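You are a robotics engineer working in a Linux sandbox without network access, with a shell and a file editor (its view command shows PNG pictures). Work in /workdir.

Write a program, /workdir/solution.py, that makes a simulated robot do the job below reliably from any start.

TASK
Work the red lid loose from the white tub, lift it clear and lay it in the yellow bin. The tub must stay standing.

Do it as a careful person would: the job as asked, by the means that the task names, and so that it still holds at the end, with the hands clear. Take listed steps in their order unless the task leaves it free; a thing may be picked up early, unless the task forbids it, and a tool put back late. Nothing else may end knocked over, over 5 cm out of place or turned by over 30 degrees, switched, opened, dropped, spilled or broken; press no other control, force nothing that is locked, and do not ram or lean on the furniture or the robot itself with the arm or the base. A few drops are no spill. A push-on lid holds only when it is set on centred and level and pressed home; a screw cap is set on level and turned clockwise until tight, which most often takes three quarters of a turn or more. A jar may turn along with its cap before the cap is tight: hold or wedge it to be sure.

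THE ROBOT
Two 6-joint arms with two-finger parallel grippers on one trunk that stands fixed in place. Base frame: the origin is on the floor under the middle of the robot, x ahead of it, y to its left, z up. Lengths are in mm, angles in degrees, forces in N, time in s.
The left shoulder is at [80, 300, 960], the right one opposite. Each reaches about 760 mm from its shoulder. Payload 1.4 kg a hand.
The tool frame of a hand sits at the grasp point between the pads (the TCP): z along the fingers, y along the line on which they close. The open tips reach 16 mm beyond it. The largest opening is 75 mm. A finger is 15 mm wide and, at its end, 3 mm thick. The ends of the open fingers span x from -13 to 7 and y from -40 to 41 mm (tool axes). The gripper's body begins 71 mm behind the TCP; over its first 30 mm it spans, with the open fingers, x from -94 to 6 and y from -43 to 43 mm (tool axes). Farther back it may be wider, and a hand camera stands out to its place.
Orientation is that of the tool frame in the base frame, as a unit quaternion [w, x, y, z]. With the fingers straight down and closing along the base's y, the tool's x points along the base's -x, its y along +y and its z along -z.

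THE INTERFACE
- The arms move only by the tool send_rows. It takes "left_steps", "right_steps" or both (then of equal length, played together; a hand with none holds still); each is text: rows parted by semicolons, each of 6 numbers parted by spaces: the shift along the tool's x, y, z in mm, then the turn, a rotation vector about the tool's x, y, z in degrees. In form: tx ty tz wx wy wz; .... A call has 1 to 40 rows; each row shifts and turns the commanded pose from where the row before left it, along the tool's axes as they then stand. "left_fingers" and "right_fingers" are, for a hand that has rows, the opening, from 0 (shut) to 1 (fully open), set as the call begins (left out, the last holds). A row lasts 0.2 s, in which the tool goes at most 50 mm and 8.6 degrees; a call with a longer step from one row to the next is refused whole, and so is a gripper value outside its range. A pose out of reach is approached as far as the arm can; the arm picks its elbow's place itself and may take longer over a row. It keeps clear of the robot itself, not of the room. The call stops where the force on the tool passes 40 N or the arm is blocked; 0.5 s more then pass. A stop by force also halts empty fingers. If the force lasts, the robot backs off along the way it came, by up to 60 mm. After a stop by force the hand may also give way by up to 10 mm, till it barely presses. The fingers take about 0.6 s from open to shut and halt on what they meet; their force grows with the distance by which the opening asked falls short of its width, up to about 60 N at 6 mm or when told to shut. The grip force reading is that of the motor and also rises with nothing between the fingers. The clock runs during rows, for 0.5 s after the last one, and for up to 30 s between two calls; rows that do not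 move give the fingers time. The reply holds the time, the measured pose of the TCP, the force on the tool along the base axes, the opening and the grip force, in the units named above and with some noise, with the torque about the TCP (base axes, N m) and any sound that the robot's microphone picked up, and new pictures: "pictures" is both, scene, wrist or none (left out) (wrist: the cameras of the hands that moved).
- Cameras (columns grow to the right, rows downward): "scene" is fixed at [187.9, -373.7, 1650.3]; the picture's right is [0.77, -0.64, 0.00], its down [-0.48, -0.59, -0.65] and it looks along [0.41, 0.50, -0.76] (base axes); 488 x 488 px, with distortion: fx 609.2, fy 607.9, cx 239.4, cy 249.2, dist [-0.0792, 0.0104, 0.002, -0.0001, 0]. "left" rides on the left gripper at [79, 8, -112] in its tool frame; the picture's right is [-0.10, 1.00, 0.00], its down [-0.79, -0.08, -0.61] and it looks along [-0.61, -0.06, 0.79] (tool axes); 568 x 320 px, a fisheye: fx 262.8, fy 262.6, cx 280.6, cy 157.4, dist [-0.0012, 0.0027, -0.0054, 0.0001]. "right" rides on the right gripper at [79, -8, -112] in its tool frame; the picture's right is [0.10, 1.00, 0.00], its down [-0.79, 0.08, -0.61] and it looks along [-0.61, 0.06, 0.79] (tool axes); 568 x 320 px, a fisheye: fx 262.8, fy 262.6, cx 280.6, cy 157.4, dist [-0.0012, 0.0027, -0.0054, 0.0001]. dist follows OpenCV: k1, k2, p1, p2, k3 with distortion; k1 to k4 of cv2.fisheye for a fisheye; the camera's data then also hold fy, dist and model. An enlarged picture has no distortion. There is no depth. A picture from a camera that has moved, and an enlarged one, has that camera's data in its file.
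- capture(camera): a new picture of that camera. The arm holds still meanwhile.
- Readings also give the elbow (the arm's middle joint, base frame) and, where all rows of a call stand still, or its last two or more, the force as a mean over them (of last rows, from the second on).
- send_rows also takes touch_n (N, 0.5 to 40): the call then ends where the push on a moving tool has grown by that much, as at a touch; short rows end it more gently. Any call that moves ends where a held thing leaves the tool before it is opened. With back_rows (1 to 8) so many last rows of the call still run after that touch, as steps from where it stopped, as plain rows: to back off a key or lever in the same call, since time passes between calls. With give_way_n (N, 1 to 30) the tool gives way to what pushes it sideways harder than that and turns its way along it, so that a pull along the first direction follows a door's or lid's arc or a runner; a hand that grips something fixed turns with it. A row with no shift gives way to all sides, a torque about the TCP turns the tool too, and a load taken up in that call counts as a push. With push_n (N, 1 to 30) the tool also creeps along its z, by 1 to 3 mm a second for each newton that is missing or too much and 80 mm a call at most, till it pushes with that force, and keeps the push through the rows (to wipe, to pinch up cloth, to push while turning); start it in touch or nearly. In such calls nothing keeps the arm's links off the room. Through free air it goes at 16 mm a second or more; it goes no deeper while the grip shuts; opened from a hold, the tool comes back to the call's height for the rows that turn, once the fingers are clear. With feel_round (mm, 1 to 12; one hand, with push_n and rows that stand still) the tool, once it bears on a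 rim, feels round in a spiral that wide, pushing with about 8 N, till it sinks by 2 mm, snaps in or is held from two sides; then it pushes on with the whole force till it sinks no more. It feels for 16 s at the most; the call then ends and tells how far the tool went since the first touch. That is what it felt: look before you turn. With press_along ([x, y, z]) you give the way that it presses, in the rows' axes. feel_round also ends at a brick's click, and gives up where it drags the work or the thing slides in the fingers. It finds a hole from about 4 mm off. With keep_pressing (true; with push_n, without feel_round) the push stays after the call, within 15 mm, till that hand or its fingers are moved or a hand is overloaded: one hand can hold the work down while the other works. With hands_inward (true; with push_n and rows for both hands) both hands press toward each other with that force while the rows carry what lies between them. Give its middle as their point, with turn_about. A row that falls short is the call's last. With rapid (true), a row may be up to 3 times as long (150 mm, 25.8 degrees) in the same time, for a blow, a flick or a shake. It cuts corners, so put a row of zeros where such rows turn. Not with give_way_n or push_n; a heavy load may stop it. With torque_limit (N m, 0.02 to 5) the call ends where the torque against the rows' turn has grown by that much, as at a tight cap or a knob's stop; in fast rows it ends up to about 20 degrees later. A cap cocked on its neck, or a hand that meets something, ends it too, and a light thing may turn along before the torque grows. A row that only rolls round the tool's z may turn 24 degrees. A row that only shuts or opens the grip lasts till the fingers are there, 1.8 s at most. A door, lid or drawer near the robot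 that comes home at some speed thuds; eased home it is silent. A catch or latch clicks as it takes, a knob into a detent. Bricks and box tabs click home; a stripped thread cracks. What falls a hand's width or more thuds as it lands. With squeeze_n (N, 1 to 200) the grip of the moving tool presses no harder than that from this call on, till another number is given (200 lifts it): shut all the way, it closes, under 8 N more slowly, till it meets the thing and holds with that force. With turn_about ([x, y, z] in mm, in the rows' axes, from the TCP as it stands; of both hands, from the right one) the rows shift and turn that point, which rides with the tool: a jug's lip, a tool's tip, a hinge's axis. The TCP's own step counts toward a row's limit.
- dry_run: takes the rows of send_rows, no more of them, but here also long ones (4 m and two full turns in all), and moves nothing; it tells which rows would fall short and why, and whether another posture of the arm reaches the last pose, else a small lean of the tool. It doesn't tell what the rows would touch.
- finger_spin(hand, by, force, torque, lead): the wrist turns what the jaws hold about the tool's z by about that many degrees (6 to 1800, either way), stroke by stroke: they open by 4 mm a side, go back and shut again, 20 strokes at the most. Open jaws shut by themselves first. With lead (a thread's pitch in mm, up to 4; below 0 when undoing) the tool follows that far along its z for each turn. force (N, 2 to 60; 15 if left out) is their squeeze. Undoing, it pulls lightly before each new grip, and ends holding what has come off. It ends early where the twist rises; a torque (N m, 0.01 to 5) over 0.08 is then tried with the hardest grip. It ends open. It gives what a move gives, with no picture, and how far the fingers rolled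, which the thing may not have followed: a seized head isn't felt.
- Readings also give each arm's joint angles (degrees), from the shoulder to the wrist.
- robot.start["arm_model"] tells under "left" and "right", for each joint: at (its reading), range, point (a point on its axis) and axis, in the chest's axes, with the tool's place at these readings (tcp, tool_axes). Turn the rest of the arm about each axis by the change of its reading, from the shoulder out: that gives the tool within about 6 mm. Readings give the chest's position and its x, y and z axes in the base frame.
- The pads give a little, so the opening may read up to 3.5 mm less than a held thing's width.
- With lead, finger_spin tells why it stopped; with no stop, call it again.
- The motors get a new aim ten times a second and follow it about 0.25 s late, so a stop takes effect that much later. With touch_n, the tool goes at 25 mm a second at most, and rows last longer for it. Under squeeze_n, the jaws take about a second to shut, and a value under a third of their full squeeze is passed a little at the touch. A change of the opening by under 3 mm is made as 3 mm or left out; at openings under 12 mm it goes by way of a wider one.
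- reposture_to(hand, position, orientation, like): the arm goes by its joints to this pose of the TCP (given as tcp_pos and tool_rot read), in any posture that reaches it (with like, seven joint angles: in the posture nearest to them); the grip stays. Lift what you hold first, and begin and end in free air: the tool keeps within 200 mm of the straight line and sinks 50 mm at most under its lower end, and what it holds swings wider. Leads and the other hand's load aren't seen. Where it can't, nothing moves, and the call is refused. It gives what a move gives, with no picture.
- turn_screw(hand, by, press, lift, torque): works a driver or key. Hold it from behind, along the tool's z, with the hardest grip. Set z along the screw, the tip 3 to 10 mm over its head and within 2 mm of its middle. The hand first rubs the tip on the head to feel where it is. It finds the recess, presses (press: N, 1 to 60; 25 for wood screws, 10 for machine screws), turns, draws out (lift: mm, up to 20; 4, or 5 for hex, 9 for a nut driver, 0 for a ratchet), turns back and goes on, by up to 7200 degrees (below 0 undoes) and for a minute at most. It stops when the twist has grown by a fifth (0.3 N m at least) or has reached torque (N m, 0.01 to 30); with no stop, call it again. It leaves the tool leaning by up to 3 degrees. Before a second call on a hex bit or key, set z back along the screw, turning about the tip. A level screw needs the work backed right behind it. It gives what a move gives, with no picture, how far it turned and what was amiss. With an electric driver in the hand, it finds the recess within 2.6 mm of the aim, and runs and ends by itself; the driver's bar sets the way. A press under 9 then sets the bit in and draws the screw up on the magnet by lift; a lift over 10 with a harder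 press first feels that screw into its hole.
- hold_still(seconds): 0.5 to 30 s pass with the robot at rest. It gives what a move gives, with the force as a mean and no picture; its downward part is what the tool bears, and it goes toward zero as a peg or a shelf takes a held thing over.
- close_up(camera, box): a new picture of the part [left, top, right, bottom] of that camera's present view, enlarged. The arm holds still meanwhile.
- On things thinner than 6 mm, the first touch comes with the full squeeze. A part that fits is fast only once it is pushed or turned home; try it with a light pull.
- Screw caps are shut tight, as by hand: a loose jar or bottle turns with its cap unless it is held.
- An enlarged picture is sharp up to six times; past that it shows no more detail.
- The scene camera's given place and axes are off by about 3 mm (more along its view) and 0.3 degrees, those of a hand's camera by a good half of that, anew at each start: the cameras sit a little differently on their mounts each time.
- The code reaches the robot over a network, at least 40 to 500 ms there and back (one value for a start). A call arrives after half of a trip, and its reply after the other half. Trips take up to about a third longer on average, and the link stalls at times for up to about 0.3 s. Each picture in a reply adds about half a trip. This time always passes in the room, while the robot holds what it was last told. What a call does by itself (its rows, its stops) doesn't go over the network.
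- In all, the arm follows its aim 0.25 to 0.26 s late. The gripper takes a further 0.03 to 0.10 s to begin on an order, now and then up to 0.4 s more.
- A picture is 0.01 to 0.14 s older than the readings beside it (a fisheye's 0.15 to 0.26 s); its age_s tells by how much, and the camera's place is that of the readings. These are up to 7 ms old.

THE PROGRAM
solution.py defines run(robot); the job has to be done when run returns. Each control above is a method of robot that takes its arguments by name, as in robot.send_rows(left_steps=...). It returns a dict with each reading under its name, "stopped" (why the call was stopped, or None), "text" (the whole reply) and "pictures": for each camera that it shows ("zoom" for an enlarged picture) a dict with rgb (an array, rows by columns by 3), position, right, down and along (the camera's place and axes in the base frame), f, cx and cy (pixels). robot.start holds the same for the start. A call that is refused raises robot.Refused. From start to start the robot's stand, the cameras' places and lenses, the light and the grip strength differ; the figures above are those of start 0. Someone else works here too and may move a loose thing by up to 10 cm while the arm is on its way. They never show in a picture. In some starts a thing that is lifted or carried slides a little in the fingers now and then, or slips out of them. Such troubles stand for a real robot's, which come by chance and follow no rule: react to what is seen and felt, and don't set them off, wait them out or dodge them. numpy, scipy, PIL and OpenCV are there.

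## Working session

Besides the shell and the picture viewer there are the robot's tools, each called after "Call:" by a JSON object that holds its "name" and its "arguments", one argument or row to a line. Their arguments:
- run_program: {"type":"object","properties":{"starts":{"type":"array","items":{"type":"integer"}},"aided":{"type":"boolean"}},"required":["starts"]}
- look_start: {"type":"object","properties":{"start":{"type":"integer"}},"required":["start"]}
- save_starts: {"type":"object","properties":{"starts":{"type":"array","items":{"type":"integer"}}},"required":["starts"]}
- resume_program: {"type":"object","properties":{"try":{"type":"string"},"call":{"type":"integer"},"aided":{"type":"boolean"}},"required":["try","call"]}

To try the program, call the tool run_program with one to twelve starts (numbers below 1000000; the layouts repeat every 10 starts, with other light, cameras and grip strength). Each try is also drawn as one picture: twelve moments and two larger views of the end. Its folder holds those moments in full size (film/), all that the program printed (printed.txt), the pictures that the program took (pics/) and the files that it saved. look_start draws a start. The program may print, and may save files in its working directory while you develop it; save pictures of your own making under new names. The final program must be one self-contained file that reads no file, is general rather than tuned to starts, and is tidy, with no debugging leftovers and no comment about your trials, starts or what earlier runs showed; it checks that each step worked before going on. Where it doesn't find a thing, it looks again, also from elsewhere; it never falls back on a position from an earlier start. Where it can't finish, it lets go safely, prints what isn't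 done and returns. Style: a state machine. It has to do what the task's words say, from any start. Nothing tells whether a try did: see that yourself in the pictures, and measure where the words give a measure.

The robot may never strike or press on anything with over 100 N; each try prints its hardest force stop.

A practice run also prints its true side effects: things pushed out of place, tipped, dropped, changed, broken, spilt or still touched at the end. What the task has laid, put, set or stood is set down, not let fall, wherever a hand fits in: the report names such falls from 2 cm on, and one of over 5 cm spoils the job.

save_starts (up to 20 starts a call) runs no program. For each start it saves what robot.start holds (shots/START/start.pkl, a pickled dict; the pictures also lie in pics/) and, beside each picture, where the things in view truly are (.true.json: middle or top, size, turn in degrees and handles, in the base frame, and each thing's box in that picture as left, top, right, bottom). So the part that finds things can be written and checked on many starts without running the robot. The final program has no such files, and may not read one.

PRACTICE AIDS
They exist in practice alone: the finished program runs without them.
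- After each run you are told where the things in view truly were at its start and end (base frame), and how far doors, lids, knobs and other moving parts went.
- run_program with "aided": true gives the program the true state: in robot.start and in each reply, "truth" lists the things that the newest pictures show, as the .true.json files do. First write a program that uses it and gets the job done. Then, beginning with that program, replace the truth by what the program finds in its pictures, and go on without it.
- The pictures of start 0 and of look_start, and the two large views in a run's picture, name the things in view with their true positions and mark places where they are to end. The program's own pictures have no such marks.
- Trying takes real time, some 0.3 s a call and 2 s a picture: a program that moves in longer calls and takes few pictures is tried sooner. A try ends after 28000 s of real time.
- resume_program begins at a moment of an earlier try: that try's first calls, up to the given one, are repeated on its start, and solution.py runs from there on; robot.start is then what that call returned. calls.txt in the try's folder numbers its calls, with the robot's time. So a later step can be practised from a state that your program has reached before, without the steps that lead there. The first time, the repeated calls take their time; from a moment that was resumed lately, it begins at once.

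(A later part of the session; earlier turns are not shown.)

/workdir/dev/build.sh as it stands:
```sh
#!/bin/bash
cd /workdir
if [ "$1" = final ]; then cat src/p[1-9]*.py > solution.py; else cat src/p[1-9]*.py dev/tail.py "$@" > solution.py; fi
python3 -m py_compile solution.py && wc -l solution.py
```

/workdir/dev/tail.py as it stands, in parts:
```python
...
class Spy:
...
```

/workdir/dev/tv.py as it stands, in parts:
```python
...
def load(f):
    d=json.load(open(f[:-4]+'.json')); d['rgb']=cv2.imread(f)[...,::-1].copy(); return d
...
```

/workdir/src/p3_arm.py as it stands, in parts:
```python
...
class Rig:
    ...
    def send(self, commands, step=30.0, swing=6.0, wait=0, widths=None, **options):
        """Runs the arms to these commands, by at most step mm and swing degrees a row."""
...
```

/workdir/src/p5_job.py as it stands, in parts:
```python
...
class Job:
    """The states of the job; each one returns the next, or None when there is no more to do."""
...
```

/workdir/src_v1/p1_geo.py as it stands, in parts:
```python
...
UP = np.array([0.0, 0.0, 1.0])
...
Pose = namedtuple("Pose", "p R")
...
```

```bash
cd /workdir; sed -n '/brace/,$p' runs/028_start4/printed.txt | cut -c1-170 | head -90
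```

```text
[32] 30s brace<pry_loose l p[607.7 179.6 881.7] a[ -70.3    0.  -110.6] e[ 8.7 17.  -1. ] F[ 2.7  4.6 -0.7] w0.0 g39
[32] 30s brace<pry_loose r p[565.8  31.2 918.1] a[ 50.4  -0.1 -89.8] e[ 13.7 -20.4   7.5] F[-0.9 -4.2  0.6] w9.8 g60
      T  tub [600 102 850] t0 y90 lid [600 102 898] t0 y90
[33] 33s brace<pry_loose l p[605.6 176.3 882.2] a[ -70.9   -0.1 -110.6] e[26.  47.4 -3.1] F[ 2.6 11.4 -1.9] w0.0 g40
[33] 33s brace<pry_loose r p[563.7  34.8 918.2] a[ 51.1  -0.2 -89.8] e[ 42.2 -55.3  20.5] F[ -0.4 -11.7   0.6] w9.8 g60
[34] 34s grip<pry_loose l p[606.6 176.4 884.8] a[ -71.    -0.1 -110. ] e[27.  47.5 -0.5] F[ 5.  12.2 -2.2] w7.9 g0
      T  tub [599 102 851] t0 y90 lid [599 102 898] t0 y90
[35] 36s grip<pry_loose l p[605.7 176.2 885.5] a[ -71.4   -0.2 -110.1] e[26.1 47.3  0.2] F[ 1.4 12.9  0.2] w12.7 g0
     | heard: pop
      T  tub [599 101 851] t0 y91 lid [599 102 900] t1 y91
[36] 37s grip<pry_loose l p[605.5 176.6 886.6] a[ -71.5   -0.3 -109.5] e[25.9 47.7  1.3] F[ 3.8 13.6 -0.7] w17.3 g0
      T  tub [598 101 851] t1 y91 lid [599 102 902] t2 y91
[37] 41s pry_loose l p[607.9 181.7 884. ] a[ -70.2    0.  -110.7] e[-0.9 -0.7  2.8] F[-8.  -0.3  3.7] w17.8 g0
[37] 41s pry_loose r p[566.8  27.1 919.3] a[ 50.2   0.2 -89.8] e[-0.2 -1.5 -4.5] F[-0.9 -0.8 -1.6] w9.8 g60
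      T  lid [599 100 901] t1 y91
[38] 42s move<pry_loose l p[612.5 202.9 886.4] a[ -69.7   -0.2 -110.1] e[ 0.  -1.4  6.1] F[-5.5 -0.7  2.9] w17.8 g0
      T  tub [599 101 850] t0 y91
[39] 44s move<pry_loose l p[541.4 205.3 937.6] a[-70.2   4.1 -90.3] e[ 1.  -2.4 -3.5] F[ 4.8  0.2 -2.2] w0.0 g46
      T  lid [599 101 901] t1 y91
[40] 45s creep<lift r p[566.3  27.1 929.9] a[ 50.1   0.5 -89.7] e[ 0.3 -0.9 -7.5] F[ 2.9  1.4 -3.3] w9.8 g60
      T  lid [598 100 910] t1 y91
[41] 46s creep<lift r p[566.9  27.2 945.3] a[ 50.1   0.5 -89.7] e[ 0.8 -0.4 -7. ] F[ 3.6  1.7 -3.8] w11.3 g0
      T  lid [598 100 911] t11 y91
[42] 48s creep<lift r p[566.5  27.1 957.2] a[ 50.1   0.5 -89.7] e[ 0.7 -0.5 -6.8] F[ 3.7  2.2 -2.9] w9.6 g60
      T  lid [598 100 923] t11 y91
[43] capture {'camera': 'left'} hand_view<foot_colours
[44] 49s move<carry r p[567.4  26.6 975.3] a[ 50.    1.  -89.5] e[ 0.9 -0.5 -6.9] F[ 3.7  1.1 -2.4] w9.6 g60
      T  lid [598 100 940] t12 y91
[45] 53s move<carry r p[ 610.2 -196.9 1017.1] a[  0.4  36.  -90. ] e[-2.9  2.9  2.4] F[-4.5 -2.1 -0.1] w9.6 g60
      T  tub [680 -13 850] t0 y55 lid [ 662 -167  944] t49 y55
[46] capture {'camera': 'right'} hand_view<lay
         track_lid [ 665.2 -162.9  969. ] rot[-22.6  29.4 -85.3] cost 21.4 mis 0.41 seen 0.93
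         find_bin [ 633.9 -165.7  816.2] rot[ 0.1  0.7 -1.6] cost 16.2 mis 0.26 seen 0.94
[47] 54s creep<lay r p[ 612.2 -196.4  995.2] a[  0.1  36.1 -89.9] e[-1.1  3.1  5.4] F[4.9 1.7 1.8] w9.6 g60
      T  lid [ 665 -168  922] t49 y54
[48] 55s creep<lay r p[ 612.8 -197.7  973.5] a[ -1.   35.9 -90. ] e[-1.8  3.6  4.5] F[-6.8 -2.9  0.4] w9.6 g60
      T  lid [ 667 -172  901] t49 y53
[49] 56s creep<lay r p[ 615.7 -200.4  953.5] a[ -1.9  36.1 -90.2] e[-0.6  2.2  6.3] F[2.6 1.7 2.3] w9.6 g60
      T  lid [ 669 -173  880] t49 y53
[50] capture {'camera': 'right'} hand_view<lay
         track_lid [ 671.  -168.4  905.1] rot[-23.2  29.9 -87.6] cost 19.1 mis 0.40 seen 0.94
[51] 57s creep<lay r p[ 616.  -200.3  942.5] a[ -1.8  36.  -90.1] e[-0.4  1.   5.8] F[2.9 2.8 1.2] w9.6 g60
      T  lid [ 670 -173  869] t49 y52
[52] 58s creep<lay r p[ 615.9 -198.4  933.7] a[ -1.7  35.8 -89.9] e[0.  1.2 7.4] F[ 0.6 -0.3  2. ] w9.6 g60
      T  lid [ 670 -173  861] t49 y52
[53] 59s creep<lay r p[ 619.6 -198.4  930.6] a[ -1.4  34.4 -89.3] e[ 2.9  2.6 15.2] F[-2.8 -0.3  3.4] w9.6 g60
      T  lid [ 676 -171  860] t48 y52 bin [ 646 -169  840] t0 y90
[54] 60s creep<lay r p[ 623.7 -196.7  926.8] a[ -1.   32.7 -88.6] e[ 8.   3.4 26.2] F[-0.9 -0.7  3. ] w9.6 g60
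      T  lid [ 682 -169  859] t46 y51 bin [ 654 -167  840] t0 y90
[55] 62s creep<lay r p[ 623.4 -197.1  925.8] a[ -1.   32.8 -88.8] e[15.1  5.3 40.2] F[-0.2  0.5  4.5] w9.6 g60
      T  lid [ 682 -169  858] t45 y51 bin [ 655 -167  840] t0 y90
[56] 63s creep<lay r p[ 622.9 -196.9  924.4] a[ -1.   33.1 -88.8] e[18.5  5.5 46.9] F[-2.6 -0.3  4.3] w9.6 g60
[57] 64s creep<lay r p[ 619.  -197.6  916.2] a[ -1.3  34.8 -89.3] e[16.5  5.2 43.4] F[-1.8  0.   4. ] w9.6 g60
      T  lid [ 681 -170  854] t41 y48 bin [ 658 -166  840] t0 y90
[58] 65s creep<lay r p[ 616.9 -199.1  911.2] a[ -1.6  35.8 -89.9] e[14.6  4.5 36.4] F[-1.   0.2  4. ] w9.8 g60
      T  tub [680 -12 850] t0 y55 lid [ 680 -171  851] t38 y47 bin [ 659 -166  840] t0 y90
[59] 66s lay r p[ 614.1 -199.9  884.8] a[ -2.3  45.1 -91.6] e[-1.5  0.9  4.5] F[-4.4 -1.7  0.6] w19.9 g0
      T  lid [ 676 -171  837] t24 y44
[60] 68s lay r p[ 620.6 -199.2  888.7] a[ -1.2  47.6 -89.7] e[-2.   0.8  5. ] F[-7.2 -1.9 -0.8] w25.9 g0
      T  lid [ 682 -168  835] t22 y45
[61] 69s lay r p[ 622.6 -199.3  874.1] a[ -1.6  53.6 -90. ] e[-1.8  0.9  4.2] F[-3.7 -1.5 -0.9] w31.9 g0
      T  lid [ 680 -168  809] t0 y42
[62] 70s lay r p[ 624.6 -200.   863.2] a[ -1.3  58.9 -89.5] e[-0.9  0.4  5.3] F[-7.8 -2.8 -0.1] w37.9 g0
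[63] 72s lay r p[ 626.1 -199.7  851. ] a[ -2.5  64.9 -90.6] e[-0.8  1.   6. ] F[-6.4 -2.   0.1] w43.9 g0
[64] 73s creep<lay r p[ 622.  -197.2  848.7] a[ -1.3  64.9 -89.6] e[-2.1 -2.2 -8.4] F[ 8.4  1.6 -0.7] w43.9 g0
[65] 74s creep<lay r p[ 619.4 -199.2  851.5] a[ -1.7  64.7 -89.9] e[-1.4 -0.6 -7.6] F[ 7.7  2.4 -1.2] w43.9 g0
[66] 75s creep<lay r p[ 614.5 -198.6  849.7] a[ -1.4  64.7 -89.8] e[-0.7 -1.4 -8.3] F[ 6.4  1.8 -0.7] w43.9 g0
[67] 77s move<lay r p[ 602.  -199.8  869.9] a[ -1.8  65.5 -90.4] e[ 0.8 -1.2 -7.7] F[ 4.4  0.2 -1.8] w43.9 g0
      T  lid [ 678 -168  809] t0 y42 bin [ 657 -166  840] t0 y90
[68] 79s move<lay r p[ 593.5 -198.7  977.9] a[ -1.7  65.7 -90.2] e[ 0.8 -0.4 -7.8] F[-0.8 -0.5 -1.8] w43.9 g0
[69] capture {'camera': 'right'} hand_view<inspect
         find_lid [ 681.9 -159.3  815.8] rot[-1.7  1.4  0. ] cost 3.4 mis 0.17 seen 0.99
[70] capture {'camera': 'left'} hand_view<foot_colours
[71] 80s clear_hands<inspect l p[540.4 206.9 937.8] a[-70.    4.2 -90.3] e[0.  0.1 0. ] F[ 2.3  0.2 -1.6] w0.0 g46
[71] 80s clear_hands<inspect r p[ 593.6 -198.6  978. ] a[ -1.7  65.7 -90.2] e[0.1 0.1 0.1] F[-1.4 -0.2 -2.4] w43.9 g0
[72] 82s move<clear_hands l p[512.1 226.5 995.1] a[-49.3  27.6 -81.3] e[ 0.1  1.6 -0.2] F[ 0.9  0.  -3.4] w0.0 g46
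Not done: the tub does not stand where it stood.
                                                                                                                                                                          
 | pries 1 | the tub does not stand where it stood
```

View /workdir/runs/028_start4/film.png

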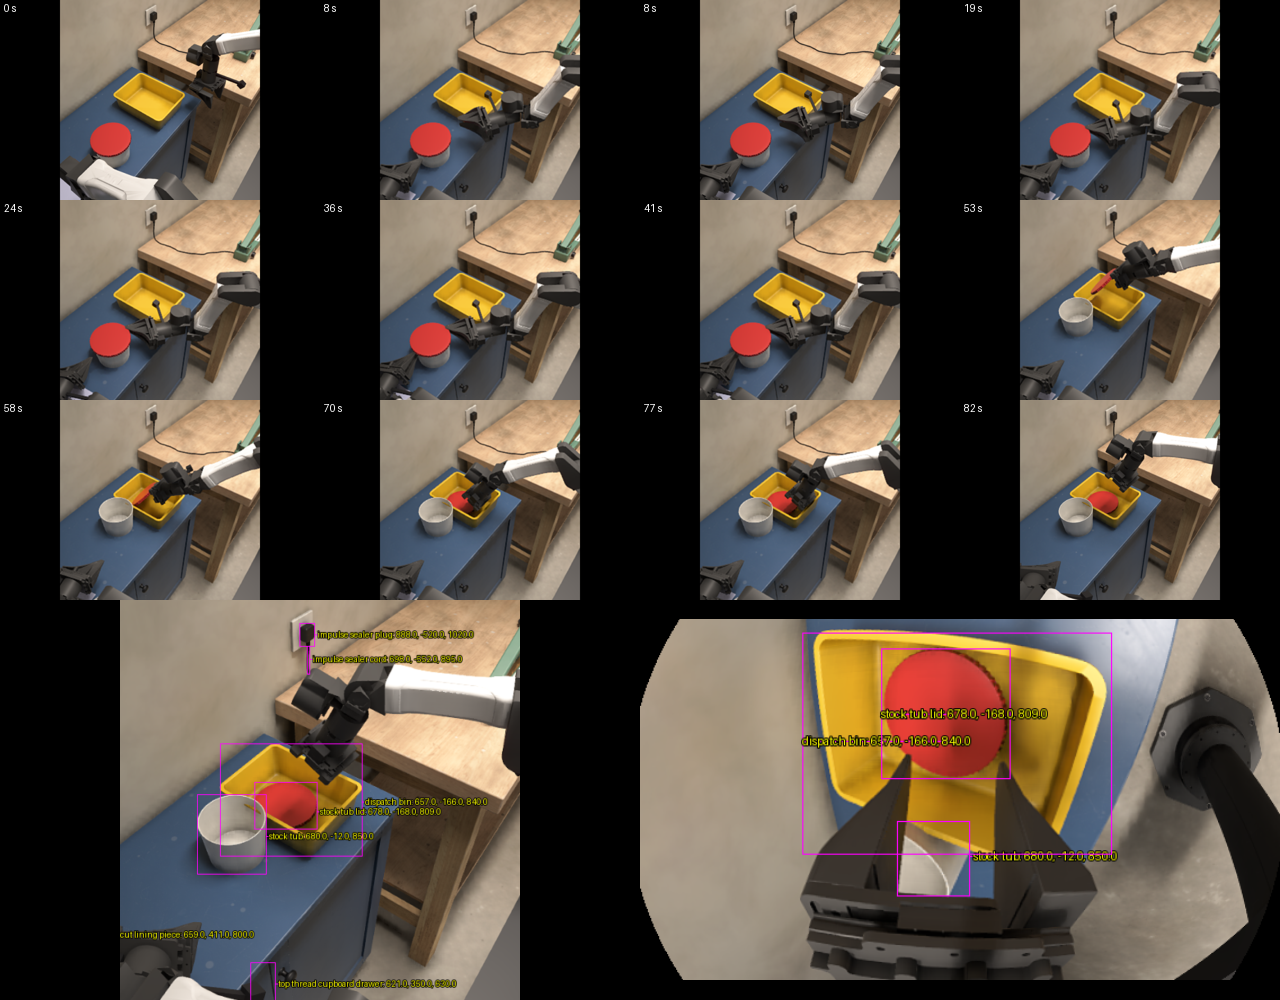

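```bash
cd /workdir; grep -v "find_bin\|capture" runs/028_start6/printed.txt | cut -c1-160 | sed -n '10,125p'
```

```text
         find_lid [675.6  42.6 872.8] rot[-0.  6.  0.] cost 4.1 mis 0.19 seen 0.98
         find_lid [647.4  53.3 915.4] rot[-0.3 -4.5  0. ] cost 7.0 mis 0.29 seen 0.95
   PLAN [ 45.   0. -90.  80.   0.] [ -55.    0. -111.  -83.   17.] skew [ 2.7  0.3 -3.6] [-2.5  0.4 -5.5] off [array([ 33.9, -14.5, -21.5]), array([-4.3, -3.7, 
[8] 14s move<stage l p[598.1 132.7 932. ] a[-55.3   3.3 -89.2] e[1.4 1.5 6.7] F[-0.5  1.   1.4] w0.0 g36
[8] 14s move<stage r p[574.1 -47.5 954.4] a[ 44.8   4.1 -89.7] e[ 1.3 -0.6  1.4] F[1.6 0.1 3.1] w32.4 g0
         find_lid [643.2  57.2 911.3] rot[0.4 0.1 0. ] cost 5.3 mis 0.30 seen 0.95
[10] 16s creep<take_rim r p[588.5 -44.4 940.1] a[ 44.7   2.7 -90. ] e[-3.3  1.1  0.3] F[-3.   0.2  4. ] w32.4 g0
[11] 17s creep<take_rim r p[605.9 -41.8 927.6] a[ 45.2   1.  -90. ] e[-2.4  1.3  0.9] F[-3.3 -0.9  3.1] w32.4 g0
[12] 18s creep<take_rim r p[620.3 -38.7 913. ] a[ 45.1  -0.3 -90.1] e[-2.1  1.6  2.3] F[-6.6 -1.8  5.1] w32.4 g0
         track_lid [641.9  53.  910.8] rot[-0.4 -0.3  0. ] cost 4.2 mis 0.20 seen 1.00
[14] 21s creep<take_rim r p[621.1 -34.4 910.1] a[ 45.3  -0.1 -90. ] e[-0.9 -2.2  3. ] F[-3.3 -0.9  1.7] w32.4 g0
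[15] 22s creep<take_rim r p[621.4 -28.7 911.9] a[ 44.9  -0.2 -90. ] e[-1.1 -1.7  3.4] F[-2.5 -1.8  1.4] w32.4 g0
[16] 23s creep<take_rim r p[623.  -24.2 913.1] a[ 44.9  -0.4 -90.1] e[-0.5 -1.5  6.3] F[-4.1 -1.7  1.7] w32.4 g0
[17] 25s creep<take_rim r p[623.2 -19.8 910.4] a[ 44.9  -0.  -89.9] e[-0.6 -1.9  5.5] F[-4.2 -2.3  3.2] w32.4 g0
      T  tub [650  52 850] t0 y90 lid [650  52 898] t0 y90
         track_lid [640.3  57.  911.9] rot[-0.1 -0.4  0. ] cost 4.9 mis 0.24 seen 1.01
[19] 28s grip<take_rim r p[623.5 -19.7 912.5] a[ 44.7  -0.5 -90.2] e[-0.3 -1.8  7.6] F[-2.6 -0.8  1.6] w9.9 g50
      T  tub [651  53 851] t1 y90 lid [650  53 899] t1 y90
         track_lid [640.4  58.2 912. ] rot[  0.7  -0.1 -45.3] cost 7.2 mis 0.31 seen 1.00
      T  tub [651  54 851] t1 y90
         find_lid [677.6  48.2 879.9] rot[1.6 0.5 0. ] cost 5.5 mis 0.25 seen 0.99
[23] 32s creep<pry_loose l p[612.6 137.2 913.7] a[-55.3   1.5 -94.5] e[-1.6 -2.   2.1] F[-7.1  0.5  3. ] w0.0 g36
[24] 33s creep<pry_loose l p[627.  141.8 895.8] a[ -55.2    2.1 -100.5] e[-1.4 -1.9  5. ] F[-7.3 -0.4  3.2] w0.0 g36
         track_lid [679.5  46.6 882.3] rot[-0.3  0.1  0. ] cost 8.9 mis 0.21 seen 0.88
[26] 35s creep<pry_loose l p[640.1 144.3 883.6] a[ -55.2    1.4 -104.3] e[-0.6 -1.7  2.5] F[-5.7 -0.1  3. ] w0.0 g36
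      T  lid [650  53 898] t1 y90
[27] 37s creep<pry_loose l p[652.7 146.3 875.6] a[ -55.     0.5 -107.1] e[-0.1 -1.7  3.2] F[-9.  -0.3  5.2] w0.0 g36
[28] 38s creep<pry_loose l p[664.8 147.6 862.9] a[ -54.9    0.2 -111.7] e[-0.  -2.2  4.3] F[-7.  -0.7  3.8] w0.0 g36
         track_lid [681.2  50.5 881.9] rot[ 0.1 -0.2  0. ] cost 3.9 mis 0.19 seen 0.63
[30] 40s creep<pry_loose l p[666.7 144.5 863.3] a[ -54.9   -0.1 -111.4] e[0.5 2.8 5.3] F[-6.   0.7  3. ] w0.0 g36
[31] 42s creep<pry_loose l p[666.3 137.5 861.8] a[ -55.1    0.3 -111.4] e[-0.7  1.7  2.5] F[-4.1  0.   1.4] w0.0 g36
      T  lid [650  54 898] t1 y90
[32] 43s creep<pry_loose l p[668.9 134.4 865.9] a[ -54.6   -0.5 -110.6] e[0.5 1.9 5.3] F[0.7 0.9 1.2] w0.0 g36
      T  tub [650  54 851] t1 y90
[33] 44s creep<pry_loose l p[669.  129.9 863.8] a[ -54.8   -0.2 -110.9] e[0.1 1.9 6.5] F[-5.5  0.7  3.1] w0.0 g36
[34] 47s brace<pry_loose l p[666.6 123.9 864.2] a[ -56.    -0.3 -110.9] e[ 9.9 19.4 -4.7] F[ 1.9  4.4 -0.5] w0.0 g36
[34] 47s brace<pry_loose r p[621.3 -14.3 912.8] a[ 45.7  -0.5 -90.4] e[ 15.3 -26.6   8.3] F[ 0.2 -5.2  2.2] w9.9 g50
      T  tub [649  56 851] t0 y91 lid [649  56 898] t0 y91
[35] 51s brace<pry_loose l p[667.2 123.1 862.9] a[ -55.1   -0.1 -111.1] e[ 35.5  61.8 -14.6] F[-0.5  1.2 -0.3] w0.0 g36
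[35] 51s brace<pry_loose r p[622.5 -16.9 914. ] a[ 44.3  -0.7 -90.4] e[ 54.4 -81.   23.9] F[-0.8  0.1  0. ] w9.9 g50
     STOP stopped in row 15 (right hand): the arm was blocked; the commanded pose is now the measured one
      T  tub [651  55 851] t1 y89 lid [651  54 899] t1 y89
Trouble: a move ended early (stopped in row 15 (right hand): the arm was blocked; the commanded pose is now the measured one)
[36] 53s clear_hands<recover l p[666.8 124.  863.1] a[ -55.5   -0.1 -111.1] e[-0.4  0.9  0.2] F[-0.2  1.   0.5] w0.0 g36
[36] 53s clear_hands<recover r p[622.4 -16.7 913.9] a[ 44.4  -0.7 -90.4] e[-0.1  0.2 -0.1] F[-0.4 -1.1  0.3] w9.9 g50
      T  lid [651  55 899] t1 y89
[37] 55s grip<clear_hands r p[621.6 -15.3 914. ] a[ 45.1  -0.8 -90.4] e[-0.9  1.6  0. ] F[-1.  -1.4  1.5] w31.9 g0
      T  tub [652  55 850] t0 y91 lid [652  55 898] t0 y91
[38] 56s move<clear_hands l p[664.3 149.2 863.5] a[ -56.2   -0.4 -111.2] e[-1.9 -2.3  0.8] F[-3.3 -1.1  1.6] w0.0 g36
      T  tub [651  57 850] t0 y90 lid [651  57 898] t0 y90
[39] 59s move<clear_hands l p[588.4 137.6 920.5] a[-56.1   3.6 -90.4] e[-3.3  2.3 -4.4] F[ 6.2  0.3 -3.1] w0.0 g35
[40] 62s move<clear_hands l p[546.  178.7 988.6] a[-47.3  27.7 -81.7] e[-3.5 -0.6 -8.2] F[-0.2 -0.5 -2. ] w0.0 g36
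      T  tub [651  58 850] t0 y90 lid [651  58 898] t0 y90
[41] 63s move<clear_hands r p[616.7 -34.5 898.7] a[ 47.1   1.5 -89.5] e[ -2.3   8.7 -12.1] F[ 2.4  2.3 -2.7] w31.9 g0
      T  tub [651  59 850] t0 y90 lid [651  59 898] t0 y90
[42] 66s move<clear_hands r p[569.9 -38.7 947.6] a[ 47.4   3.9 -89.7] e[-1.3  4.8 -5.1] F[ 4.2  1.2 -2.7] w31.9 g0
[43] 68s move<clear_hands r p[554.9 -65.2 985.9] a[ 37.6  29.1 -81. ] e[ -1.2   3.9 -10.9] F[-0.6 -0.9 -3.1] w31.9 g0
[44] 72s move<park l p[ 328.1  186.5 1036.1] a[-31.3  59.8  -0.4] e[-1.9  6.5 -3.9] F[ 0.5  0.9 -2.5] w0.0 g36
[44] 72s move<park r p[ 334.3 -182.2 1036.1] a[32.9 60.6 -0.2] e[ 4.3 -2.2 -3.9] F[ 0.3  0.3 -2.2] w31.9 g0
         find_lid [650.   66.1 904.8] rot[0.3 0.6 0. ] cost 2.1 mis 0.18 seen 0.98
   PLAN [ 50.   0. -90.  75.   0.] [ -65.    0. -111.  -93.   17.] skew [ 2.8  0.3 -3.2] [-4.1  0.3 -5. ] off []
[46] 77s move<stage l p[543.8 188.5 996. ] a[-46.4  28.3 -80.5] e[-6.5  0.3 -0.8] F[-7.3 -1.9 -1.2] w0.0 g36
[46] 77s move<stage r p[552.2 -56.4 993. ] a[ 37.3  28.8 -80.8] e[-4.7  3.8 -3.8] F[-5.  -2.9 -0.3] w31.9 g0
[47] 79s move<stage l p[576.8 168.3 949.5] a[-65.9   3.9 -89.6] e[-3.5  0.1  2.7] F[-3.7 -0.1  2.3] w0.0 g36
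[47] 79s move<stage r p[582.  -33.8 946.6] a[ 52.2   4.7 -89.6] e[-4.9  6.4 -0.2] F[-3.5 -1.3  2.6] w31.9 g0
         find_lid [679.5  50.6 886.7] rot[-1.6  0.   0. ] cost 2.2 mis 0.17 seen 0.98
         find_lid [645.6  62.5 910.8] rot[-0.4 -0.3  0. ] cost 4.8 mis 0.23 seen 0.97
   PLAN [ 50.   0. -90.  75.   0.] [ -60.    0. -111.  -88.   17.] skew [ 2.7  0.3 -3.7] [-2.7  0.4 -5.6] off [array([ 29.6, -13.8, -21.2]), array([-4.6, -3.3, 
[51] 83s move<stage l p[598.1 149.5 931.2] a[-61.2   3.5 -89.3] e[-3.1  1.5  5.6] F[-1.4  0.8  0.9] w0.0 g36
[51] 83s move<stage r p[579.7 -35.5 943.5] a[ 52.2   5.2 -89.1] e[-2.6  8.1 -9.6] F[ 2.9  1.1 -2.5] w31.9 g0
         find_lid [645.1  62.3 912.1] rot[0.1 0.1 0. ] cost 5.8 mis 0.24 seen 0.97
[53] 85s creep<take_rim r p[599.2 -32.1 929.4] a[ 51.8   2.4 -89.9] e[-5.2  8.6  0.2] F[-5.7 -1.4  2.8] w31.9 g0
[54] 87s creep<take_rim r p[618.4 -31.2 915.6] a[ 50.1  -0.6 -90.1] e[-5.  10.   1.7] F[-6.2 -1.3  4.1] w31.9 g0
[55] 88s creep<take_rim r p[618.6 -32.4 916.8] a[ 50.   -0.7 -90.2] e[-3.2 10.4 -5.1] F[ 2.5  2.2 -2.2] w31.9 g0
[56] 90s creep<take_rim r p[615.8 -32.9 910.3] a[ 50.1   0.2 -89.7] e[-2.3  8.  -3.1] F[ 2.3  1.3 -2.1] w31.9 g0
         track_lid [643.   62.4 912. ] rot[ 0.4 -0.5  0. ] cost 3.7 mis 0.18 seen 1.02
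[58] 92s creep<take_rim r p[617.4 -25.5 911.9] a[ 50.6   0.1 -90.2] e[-3.5  4.7  5.4] F[-4.4 -1.6  3.1] w31.9 g0
[59] 94s creep<take_rim r p[618.5 -19.5 907.4] a[ 50.3   0.7 -89.3] e[-4.4  5.9  1.1] F[-2.1 -1.7  5.3] w31.9 g0
[60] 95s creep<take_rim r p[620.5 -14.3 912.5] a[ 50.2  -0.1 -90. ] e[-3.4  5.6  1.2] F[-0.9 -0.5  0.8] w31.9 g0
[61] 96s creep<take_rim r p[622.2  -9.4 912.4] a[ 49.7  -0.1 -90. ] e[-3.4  5.1  4.8] F[-4.2 -2.8  3.9] w31.9 g0
      T  tub [652  62 850] t0 y90 lid [652  62 898] t0 y90
[62] 98s creep<take_rim r p[617.3  -2.6 914.2] a[ 52.3  -0.4 -90.4] e[-2.3  6.9 -7.6] F[ 4.4  2.  -3.3] w31.9 g0
      T  tub [651  68 850] t0 y87 lid [651  68 898] t0 y87
[63] 100s creep<take_rim r p[619.6  -8.5 909.3] a[ 50.4   0.6 -89.7] e[-3.9  8.8 -6.4] F[ 3.1  0.8 -3. ] w31.9 g0
[64] 101s creep<take_rim r p[620.6  -9.1 911.9] a[ 50.2   0.1 -89.7] e[-5.4  8.6 -9.8] F[-0.1  0.6 -2.2] w31.9 g0
         track_lid [642.7  71.6 912.8] rot[ 0.  -0.4  0. ] cost 5.3 mis 0.25 seen 1.01
[66] 104s grip<take_rim r p[621.3  -9.8 913.5] a[ 50.   -0.1 -90. ] e[-4.7  7.9 -8.2] F[-0.6 -0.3 -0.1] w9.5 g50
         track_lid [642.6  70.9 912.3] rot[  0.1  -0.2 -40. ] cost 8.4 mis 0.27 seen 1.03
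         find_lid [678.7  60.6 882.1] rot[0.2 0.3 0. ] cost 5.7 mis 0.18 seen 0.99
[70] 108s creep<pry_loose l p[615.3 153.7 914.9] a[-61.8   2.  -94.7] e[-3.7 -2.6  3.7] F[-5.2  0.1  3.1] w0.0 g36
[71] 110s creep<pry_loose l p[637.6 159.2 896.2] a[-60.4   1.6 -99.7] e[-4.2 -3.3  4.6] F[-10.4  -0.1   3.6] w0.0 g36
         track_lid [681.1  61.9 883.2] rot[-0.4  0.1  0. ] cost 8.7 mis 0.25 seen 0.88
[73] 111s creep<pry_loose l p[655.3 161.3 882.4] a[ -61.1    0.3 -105.1] e[-1.7 -2.6  4.1] F[-8.8 -0.4  4.3] w0.0 g36
[74] 113s creep<pry_loose l p[675.7 163.1 866.6] a[ -60.6   -0.1 -110.2] e[-2.2 -3.6  6.9] F[-12.5  -1.    4.9] w0.0 g36
         track_lid [684.1  64.8 882.6] rot[-0.  -0.2  0. ] cost 5.2 mis 0.22 seen 0.64
[76] 115s creep<pry_loose l p[677.3 159.2 867.6] a[ -60.6   -0.2 -110.3] e[-2.5  1.3  4. ] F[-6.3  0.6  2.8] w0.0 g36
[77] 117s creep<pry_loose l p[678.4 153.  869.9] a[ -60.3   -0.7 -110. ] e[-2.5  0.3  1. ] F[ 2.3 -0.9 -1.5] w0.0 g36
[78] 119s creep<pry_loose l p[677.8 149.4 859.6] a[ -60.     0.2 -111.3] e[-0.8  0.8  8.7] F[-0.8  0.3  1.1] w0.0 g36
[79] 121s creep<pry_loose l p[678.9 144.9 862.9] a[ -60.2   -0.2 -110.8] e[ -5.5   0.8 -11.6] F[ 1.4  0.7 -2.6] w0.0 g35
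[80] 124s brace<pry_loose l p[675.8 139.2 865.1] a[ -61.7   -0.3 -110.7] e[ 9.2 20.2 -1.8] F[ 6.   3.9 -1.9] w0.0 g36
[80] 124s brace<pry_loose r p[617.2  -2.8 913.4] a[ 51.8  -0.2 -89.8] e[ 12.7 -21.    7.1] F[-1.  -4.8  1.1] w9.5 g50
      T  tub [648  70 850] t0 y89 lid [648  70 898] t0 y88
[81] 128s brace<pry_loose l p[670.4 136.8 865.5] a[ -63.    -0.7 -110.3] e[28.8 62.  -8.2] F[-0.6 12.6 -1.3] w0.0 g36
[81] 128s brace<pry_loose r p[614.2   1.7 912.7] a[ 52.7  -0.1 -89.8] e[ 45.1 -63.2  20. ] F[ -2.2 -12.7   2.3] w9.5 g50
      T  tub [645  71 850] t0 y90 lid [645  71 898] t0 y90
[82] 129s grip<pry_loose l p[669.9 136.5 867.6] a[ -63.3   -1.  -110.2] e[28.3 61.7 -6.1] F[ 1.2 13.1 -0.7] w8.5 g2
      T  tub [645  70 850] t0 y90 lid [645  70 898] t0 y90
[83] 131s grip<pry_loose l p[669.1 136.2 866.6] a[ -63.7   -0.8 -110.3] e[27.5 61.4 -7.1] F[-1.  11.9 -0.9] w12.1 g0
[84] 132s grip<pry_loose l p[666.5 134.6 866.8] a[ -64.7   -0.9 -110.3] e[24.9 59.8 -6.9] F[-1.1 12.7 -0.2] w17.1 g0
     | heard: pop
      T  tub [646  69 850] t0 y94 lid [646  70 900] t1 y89
[85] 134s grip<pry_loose l p[637.6  73.3 868. ] a[ -73.3   -1.3 -110. ] e[-4.  -1.5 -5.7] F[ 0.3  0.6 -0.8] w22.1 g0
     STOP stopped in row 2 (right hand): the held thing left the tool; the commanded pose is now the measured one
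     | stopped in row 2 (right hand): the held thing left the tool; the commanded pose is now the measured one
      T  tub [701  61 850] t0 y141 lid [702  61 899] t0 y35
Trouble: a move ended early (stopped in row 2 (right hand): the held thing left the tool; the commanded pose is now the measured one)
```

```bash
cd /workdir; python3 - <<'E'
import json,numpy as np
np.set_printoptions(precision=1,suppress=True,linewidth=200)
for l in open('runs/028_start6/joints.jsonl').readlines():
    d=json.loads(l)
    if d['who'][0]=='brace': print(d['n'],d['arm'],np.array(d['q']),'lag',np.array(d['lag']),'e',np.array(d['e']))
E
cat > dev/x4.py <<'E'
def run(robot):
    z=pickle.load(open('/workdir/shots/4/start.pkl','rb'))
    r=Spy(robot)
    for k in('arm_model','chest position','chest axes'): r.start[k]=z[k]
    job=Job(r); rig=job.rig; a=job.right
    print(robot.dry_run(right_steps='0 0 0 0 0 0')['text'])
    P=a.pose
    rig.send({a:Pose(P.p+UP*70,P.R)},step=35)
    for i in range(12):
        try: rig.send({a:Pose(P.p+UP*(70+3*i),P.R)})
        except Trouble as e: print(e)
    r.capture(camera='right')
    q=robot.start['right_tool_rot']
    rep=r.reposture_to(hand='right',position=list(P.p+UP*120),orientation=list(q),like=list(robot.start['right_joint angles']))
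    print(rep['text']); print(P.p+UP*120)
    print(' '*3000)
E
dev/build.sh dev/x4.py
```

```text
34 left [  1.4  77.6  63.7 -45.2  33.7 110.8] lag [ 1.7 -0.5  0.5 -0.8 -1.5 -0.2] e [ 9.9 19.4 -4.7]
34 right [ 25.5  57.1 102.1 -72.6  69.9 -92.4] lag [ 1.7  0.1  0.3  1.2 -4.   0.3] e [ 15.3 -26.6   8.3]
35 left [  1.6  77.5  64.3 -45.6  34.6 111. ] lag [ 5.2 -1.4  1.1 -2.3 -6.6 -0.5] e [ 35.5  61.8 -14.6]
35 right [ 25.7  57.  102.2 -73.   71.7 -92.4] lag [  5.   -0.8   3.5   1.8 -13.9   1. ] e [ 54.4 -81.   23.9]
80 left [ -0.6  84.9  48.6 -38.4  26.2 112. ] lag [ 1.8 -0.4  0.8 -1.1 -1.  -0.1] e [ 9.2 20.2 -1.8]
80 right [ 24.9  57.1 101.  -71.3  63.4 -92. ] lag [ 1.5  0.   0.1  1.4 -2.6 -0.1] e [ 12.7 -21.    7.1]
81 left [ -0.4  84.8  49.1 -39.6  25.  112.2] lag [ 5.6 -1.4  1.7 -1.8 -3.8 -0.4] e [28.8 62.  -8.2]
81 right [ 25.2  57.2 101.  -71.4  62.6 -91.9] lag [ 4.5 -0.4  1.8  2.6 -9.3  0.4] e [ 45.1 -63.2  20. ]
126 left [  1.6  76.1  60.9 -38.   43.7 105.6] lag [ 1.7 -0.2 -0.3 -0.4 -2.  -0. ] e [ 9.1 22.1 -6. ]
126 right [ 24.3  63.8  84.3 -60.5  68.5 -92.9] lag [ 1.8 -0.1  0.7  1.  -4.3  0.1] e [ 17.8 -30.    9. ]
127 left [  1.9  76.1  60.8 -38.   42.9 105.6] lag [ 5.3 -1.6  1.4 -2.5 -6.2 -0.3] e [ 33.1  67.8 -17.9]
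127 right [ 24.5  63.7  84.5 -61.4  70.5 -92.9] lag [  5.6  -1.5   5.5   1.1 -15.1   0.7] e [ 63.5 -93.4  28.8]
947 solution.py
```

Call:
{"name": "resume_program", "arguments": {
  "try": "028_start4",
  "call": 39,
  "aided": true
}}

```text
start 4: the program crashed; ended at 46 s after 2 calls; force stops 0; side effects: none; picture: runs/029_start4/film.png
truly, at the start (base frame, mm): stock tub middle [600.0, 100.0, 850.0], turned 90.0 degrees; dispatch bin middle [640.0, -170.0, 840.0], turned 90.0 degrees; stock tub lid middle [600.0, 100.0, 898.0], turned 90.0 degrees; cut lining piece middle [659.0, 411.0, 800.0], its own corners [[805.0, 264.0, 800.0], [786.0, 564.0, 800.0], [523.0, 554.0, 800.0], [541.0, 254.0, 800.0]], 100% lying open; top thread cupboard drawer middle [621.0, 350.0, 630.0], slid to 0.0 (shut 0.0, open 308.0); sealer timer middle [385.0, -685.0, 901.0], turned to 0.0 degrees (shut 0.0, open 180.0); impulse sealer cord middle [698.0, -552.0, 895.0]
truly, at the end (base frame, mm): stock tub middle [602.0, 114.0, 850.0], turned 90.0 degrees; stock tub lid middle [594.0, 85.0, 902.0], turned 90.0 degrees; dispatch bin middle [640.0, -170.0, 840.0], turned 90.0 degrees; cut lining piece middle [659.0, 411.0, 800.0], its own corners [[805.0, 264.0, 800.0], [786.0, 564.0, 800.0], [523.0, 554.0, 800.0], [541.0, 254.0, 800.0]], 100% lying open; top thread cupboard drawer middle [621.0, 350.0, 630.0], slid to 0.0 (shut 0.0, open 308.0)
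truly, parts that move: top thread cupboard drawer slides from 0 (shut) to 308 (open) mm: 0 at the start, 0 to 0 on the way, 0 at the end; sealer timer turns from 0 (shut) to 180 (open) degrees: 0 at the start, 0 to 0 on the way, 0 at the end
      T  tub [599 101 850] t0 y91 lid [599 101 901] t1 y91 bin [ 640 -170  840] t0 y90
every row is in reach
[1] 46s _run_code<_run_module_as_main r p[568.3  26.8 991.3] a[ 49.5  -4.2 -92.6] e[ 1.6 -0.5  1.9] F[ 0.  -0.4 -0.5] w0.0 g46
     STOP stopped in row 2 (right hand): the held thing left the tool; the commanded pose is now the measured one
     | stopped in row 2 (right hand): the held thing left the tool; the commanded pose is now the measured one
      T  tub [602 114 850] t0 y90 lid [594  85 902] t8 y90
Traceback (most recent call last):
  File "solution.py", line 939, in run
    rig.send({a:Pose(P.p+UP*70,P.R)},step=35)
    ~~~~~~~~^^^^^^^^^^^^^^^^^^^^^^^^^^^^^^^^^
  File "solution.py", line 425, in send
    raise Trouble(f"a move ended early ({reply['stopped'] or 'out of reach'})")
<run_path>.Trouble: a move ended early (stopped in row 2 (right hand): the held thing left the tool; the commanded pose is now the measured one)
```

```bash
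cd /workdir; d=$(ls -d runs/* | tail -1); grep -v "^ *$" $d/printed.txt | cut -c1-260
```

```text
      T  tub [599 101 850] t0 y91 lid [599 101 901] t1 y91 bin [ 640 -170  840] t0 y90
every row is in reach
[1] 46s _run_code<_run_module_as_main r p[568.3  26.8 991.3] a[ 49.5  -4.2 -92.6] e[ 1.6 -0.5  1.9] F[ 0.  -0.4 -0.5] w0.0 g46
     STOP stopped in row 2 (right hand): the held thing left the tool; the commanded pose is now the measured one
     | stopped in row 2 (right hand): the held thing left the tool; the commanded pose is now the measured one
      T  tub [602 114 850] t0 y90 lid [594  85 902] t8 y90
Traceback (most recent call last):
  File "solution.py", line 939, in run
    rig.send({a:Pose(P.p+UP*70,P.R)},step=35)
    ~~~~~~~~^^^^^^^^^^^^^^^^^^^^^^^^^^^^^^^^^
  File "solution.py", line 425, in send
    raise Trouble(f"a move ended early ({reply['stopped'] or 'out of reach'})")
<run_path>.Trouble: a move ended early (stopped in row 2 (right hand): the held thing left the tool; the commanded pose is now the measured one)
```

```bash
cd /workdir; for s in 2 7; do sed -n '/carry/,$p' runs/028_start$s/printed.txt | grep -v capture | cut -c1-140 | sed -n '6,50p' | grep -A40 "track_lid" | tail -32; echo; done
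```

```text
         track_lid [ 723.6 -219.8  891.1] rot[-29.4  28.9 -87.5] cost 6.4 mis 0.29 seen 0.99
[55] 61s creep<lay r p[ 663.2 -254.1  928.5] a[ -0.8  36.2 -90. ] e[-1.   0.9  5.7] F[ 0.1 -0.5  1.2] w10.0 g54
      T  lid [ 727 -223  878] t35 y45
[56] 62s creep<lay r p[ 664.3 -254.2  919.3] a[ -0.9  36.  -90. ] e[-0.2  1.2  6. ] F[-0.1 -0.1  1.6] w10.0 g54
      T  lid [ 728 -223  869] t35 y45
[57] 63s creep<lay r p[ 663.5 -255.5  907.6] a[ -0.9  36.1 -90.1] e[0.1 1.1 5.3] F[-1.  0.  2.] w10.0 g54
      T  lid [ 727 -223  857] t35 y45
[58] 64s creep<lay r p[ 663.9 -254.9  898.8] a[ -0.2  36.2 -89.6] e[1.  1.8 6.7] F[-0.2 -0.1  1.8] w10.0 g54
      T  lid [ 727 -222  849] t35 y45
[59] 65s lay r p[ 667.  -256.   888.7] a[ -0.4  41.6 -89.7] e[-1.   1.1  4.4] F[-4.3 -0.5  0.6] w20.0 g0
      T  lid [ 730 -218  840] t26 y46
[60] 67s lay r p[ 668.  -257.   874.1] a[ -0.9  47.8 -89.9] e[-0.9  0.1  3.6] F[-8.1 -0.8 -0.1] w25.9 g0
      T  lid [ 727 -218  809] t0 y43
[61] 68s lay r p[ 669.  -255.1  862.4] a[ -0.4  53.3 -89.6] e[-0.5  2.   4.7] F[-12.3  -3.1  -0.3] w31.9 g0
[62] 70s lay r p[ 670.9 -255.5  848. ] a[ -0.6  59.3 -89.8] e[0.4 1.8 4.4] F[-13.   -2.8   0.6] w37.8 g0
[63] 71s lay r p[ 671.7 -255.3  836.9] a[ -0.4  64.9 -89.6] e[-0.4  2.1  5.2] F[-13.1  -2.    0.4] w44.0 g0
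[64] 72s creep<lay r p[ 667.5 -254.   835. ] a[ -0.5  64.8 -89.8] e[-1.2 -0.3 -9.3] F[-2.3 -0.5 -1.1] w44.0 g0
      T  lid [ 726 -219  809] t0 y43 bin [ 689 -220  840] t0 y90
[65] 73s creep<lay r p[ 659.2 -255.1  836.4] a[ -0.7  65.1 -90. ] e[-2.1  0.1 -9.1] F[9.1 1.1 0.1] w44.0 g0
[66] 75s move<lay r p[ 647.6 -257.   855.1] a[ -0.6  65.8 -90.1] e[ 0.2 -1.8 -8.3] F[ 8.   1.  -0.3] w44.0 g0
[67] 77s move<lay r p[ 638.9 -255.8  977.7] a[  0.1  64.4 -89.4] e[-0.  -0.7  6.2] F[-12.1  -1.6  -3.6] w44.0 g0
         find_lid [ 725.2 -213.3  805.8] rot[-1.5  1.5  0. ] cost 3.2 mis 0.19 seen 0.99
[70] 78s clear_hands<inspect l p[584.4 144.4 937.3] a[-60.3   4.1 -90.6] e[0. 0. 0.] F[ 2.6  0.3 -2.3] w0.0 g39
[70] 78s clear_hands<inspect r p[ 639.  -255.7  977.8] a[  0.1  64.4 -89.4] e[0.1 0.1 0.1] F[-11.   -2.7  -4.6] w44.0 g0
[71] 80s move<clear_hands l p[541.5 176.4 993.6] a[-45.6  28.2 -81.5] e[-1.8 -0.9 -3.9] F[-0.4  0.9 -4.4] w0.0 g39
Done.
                                                                                                                                            
 | pries 1 | None

      T  lid [ 724 -171  865] t35 y47
[57] 72s creep<lay r p[ 667.4 -210.7  893.3] a[  1.2  36.  -90.2] e[0.1 2.1 6.2] F[-0.2 -0.2  1.3] w10.0 g50
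      T  lid [ 725 -173  856] t34 y46
[58] 73s creep<lay r p[ 666.9 -210.7  886.1] a[  1.5  36.1 -90. ] e[-0.8  1.4  7.5] F[ 0.6 -0.3  1.5] w10.0 g50
      T  lid [ 724 -172  848] t35 y47
[59] 74s lay r p[ 670.8 -211.3  873. ] a[  1.1  41.9 -90.5] e[-1.3  1.1  4.8] F[-5.7 -0.8  0.9] w20.0 g0
      T  lid [ 729 -168  837] t24 y47
[60] 76s lay r p[ 673.1 -211.4  861.3] a[  1.6  47.8 -89.9] e[-0.5  0.4  4.4] F[-8.6 -2.   1.1] w25.9 g0
      T  lid [ 729 -164  830] t17 y43
[61] 77s lay r p[ 673.5 -210.5  849.3] a[  1.6  53.  -89.7] e[-0.2  1.8  5.8] F[ 0.7 -0.1 -0.1] w31.8 g0
      T  lid [ 727 -165  809] t0 y43
[62] 79s lay r p[ 674.6 -210.9  834.8] a[  1.5  59.2 -89.8] e[-0.1  1.6  5.8] F[-8.6 -1.6  0.6] w38.1 g0
[63] 80s lay r p[ 678.2 -210.6  822.1] a[  1.8  64.3 -89.8] e[2.  1.9 5.5] F[6.5 1.7 1.7] w44.0 g0
      T  lid [ 728 -164  809] t0 y43
[64] 82s creep<lay r p[ 677.2 -208.2  829.1] a[  2.1  63.5 -89.6] e[ 0.4  0.3 -0.6] F[-5.  -0.9 -1.6] w44.0 g0
[65] 83s creep<lay r p[ 674.4 -210.3  826.9] a[  2.1  63.2 -89.2] e[5.3 1.7 2.7] F[-1.7  0.2  0.1] w44.0 g0
      T  lid [ 727 -165  809] t0 y43 bin [ 689 -170  840] t0 y90
[66] 84s creep<lay r p[ 672.  -208.9  827.2] a[  2.2  63.2 -89.3] e[ 5.7 -0.4 -1.1] F[ 4.4  0.5 -0.3] w44.0 g0
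      T  lid [ 726 -165  809] t0 y43 bin [ 688 -171  840] t0 y90
[67] 86s creep<lay r p[ 665.9 -210.5  826.5] a[  1.3  64.3 -90.1] e[7.1 0.6 3. ] F[-0.1 -0.3  0.2] w44.0 g0
      T  lid [ 722 -166  809] t0 y42 bin [ 684 -172  840] t0 y90
[68] 87s creep<lay r p[ 664.4 -211.6  826.1] a[  0.9  64.7 -90.4] e[3.3 0.3 9.4] F[-6.4 -0.9  1.4] w44.0 g0
      T  lid [ 722 -167  809] t0 y42 bin [ 683 -172  840] t0 y90
[69] 89s move<lay r p[ 650.6 -212.3  840.5] a[  0.4  65.7 -91. ] e[-1.2 -1.1 -9.1] F[ 1.6  1.  -0.6] w44.0 g0
      T  lid [ 720 -167  809] t0 y42 bin [ 681 -173  840] t0 y90
[70] 91s move<lay r p[ 638.  -213.8  954.1] a[  1.6  64.4 -90. ] e[ 1.4 -0.7 -0.5] F[-2.   0.3  0.4] w44.0 g0
         find_lid [ 721.3 -161.5  796.9] rot[-0.4  2.2  0. ] cost 4.0 mis 0.21 seen 0.99
[73] 93s clear_hands<inspect l p[574.8 188.4 930.6] a[-60.4   4.3 -90.6] e[-0.1  0.   0. ] F[ 2.9 -0.5 -1.4] w0.0 g37
[73] 93s clear_hands<inspect r p[ 638.  -213.7  954.3] a[  1.6  64.4 -90. ] e[0.  0.1 0.2] F[-2.5 -1.3 -2.1] w44.0 g0
[74] 95s move<clear_hands l p[543.1 214.9 986.4] a[-42.2  28.  -81.9] e[-1.5  1.8 -6.7] F[-0.4 -0.4 -2.9] w0.0 g38
Done.
                                                                                                                                            
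```

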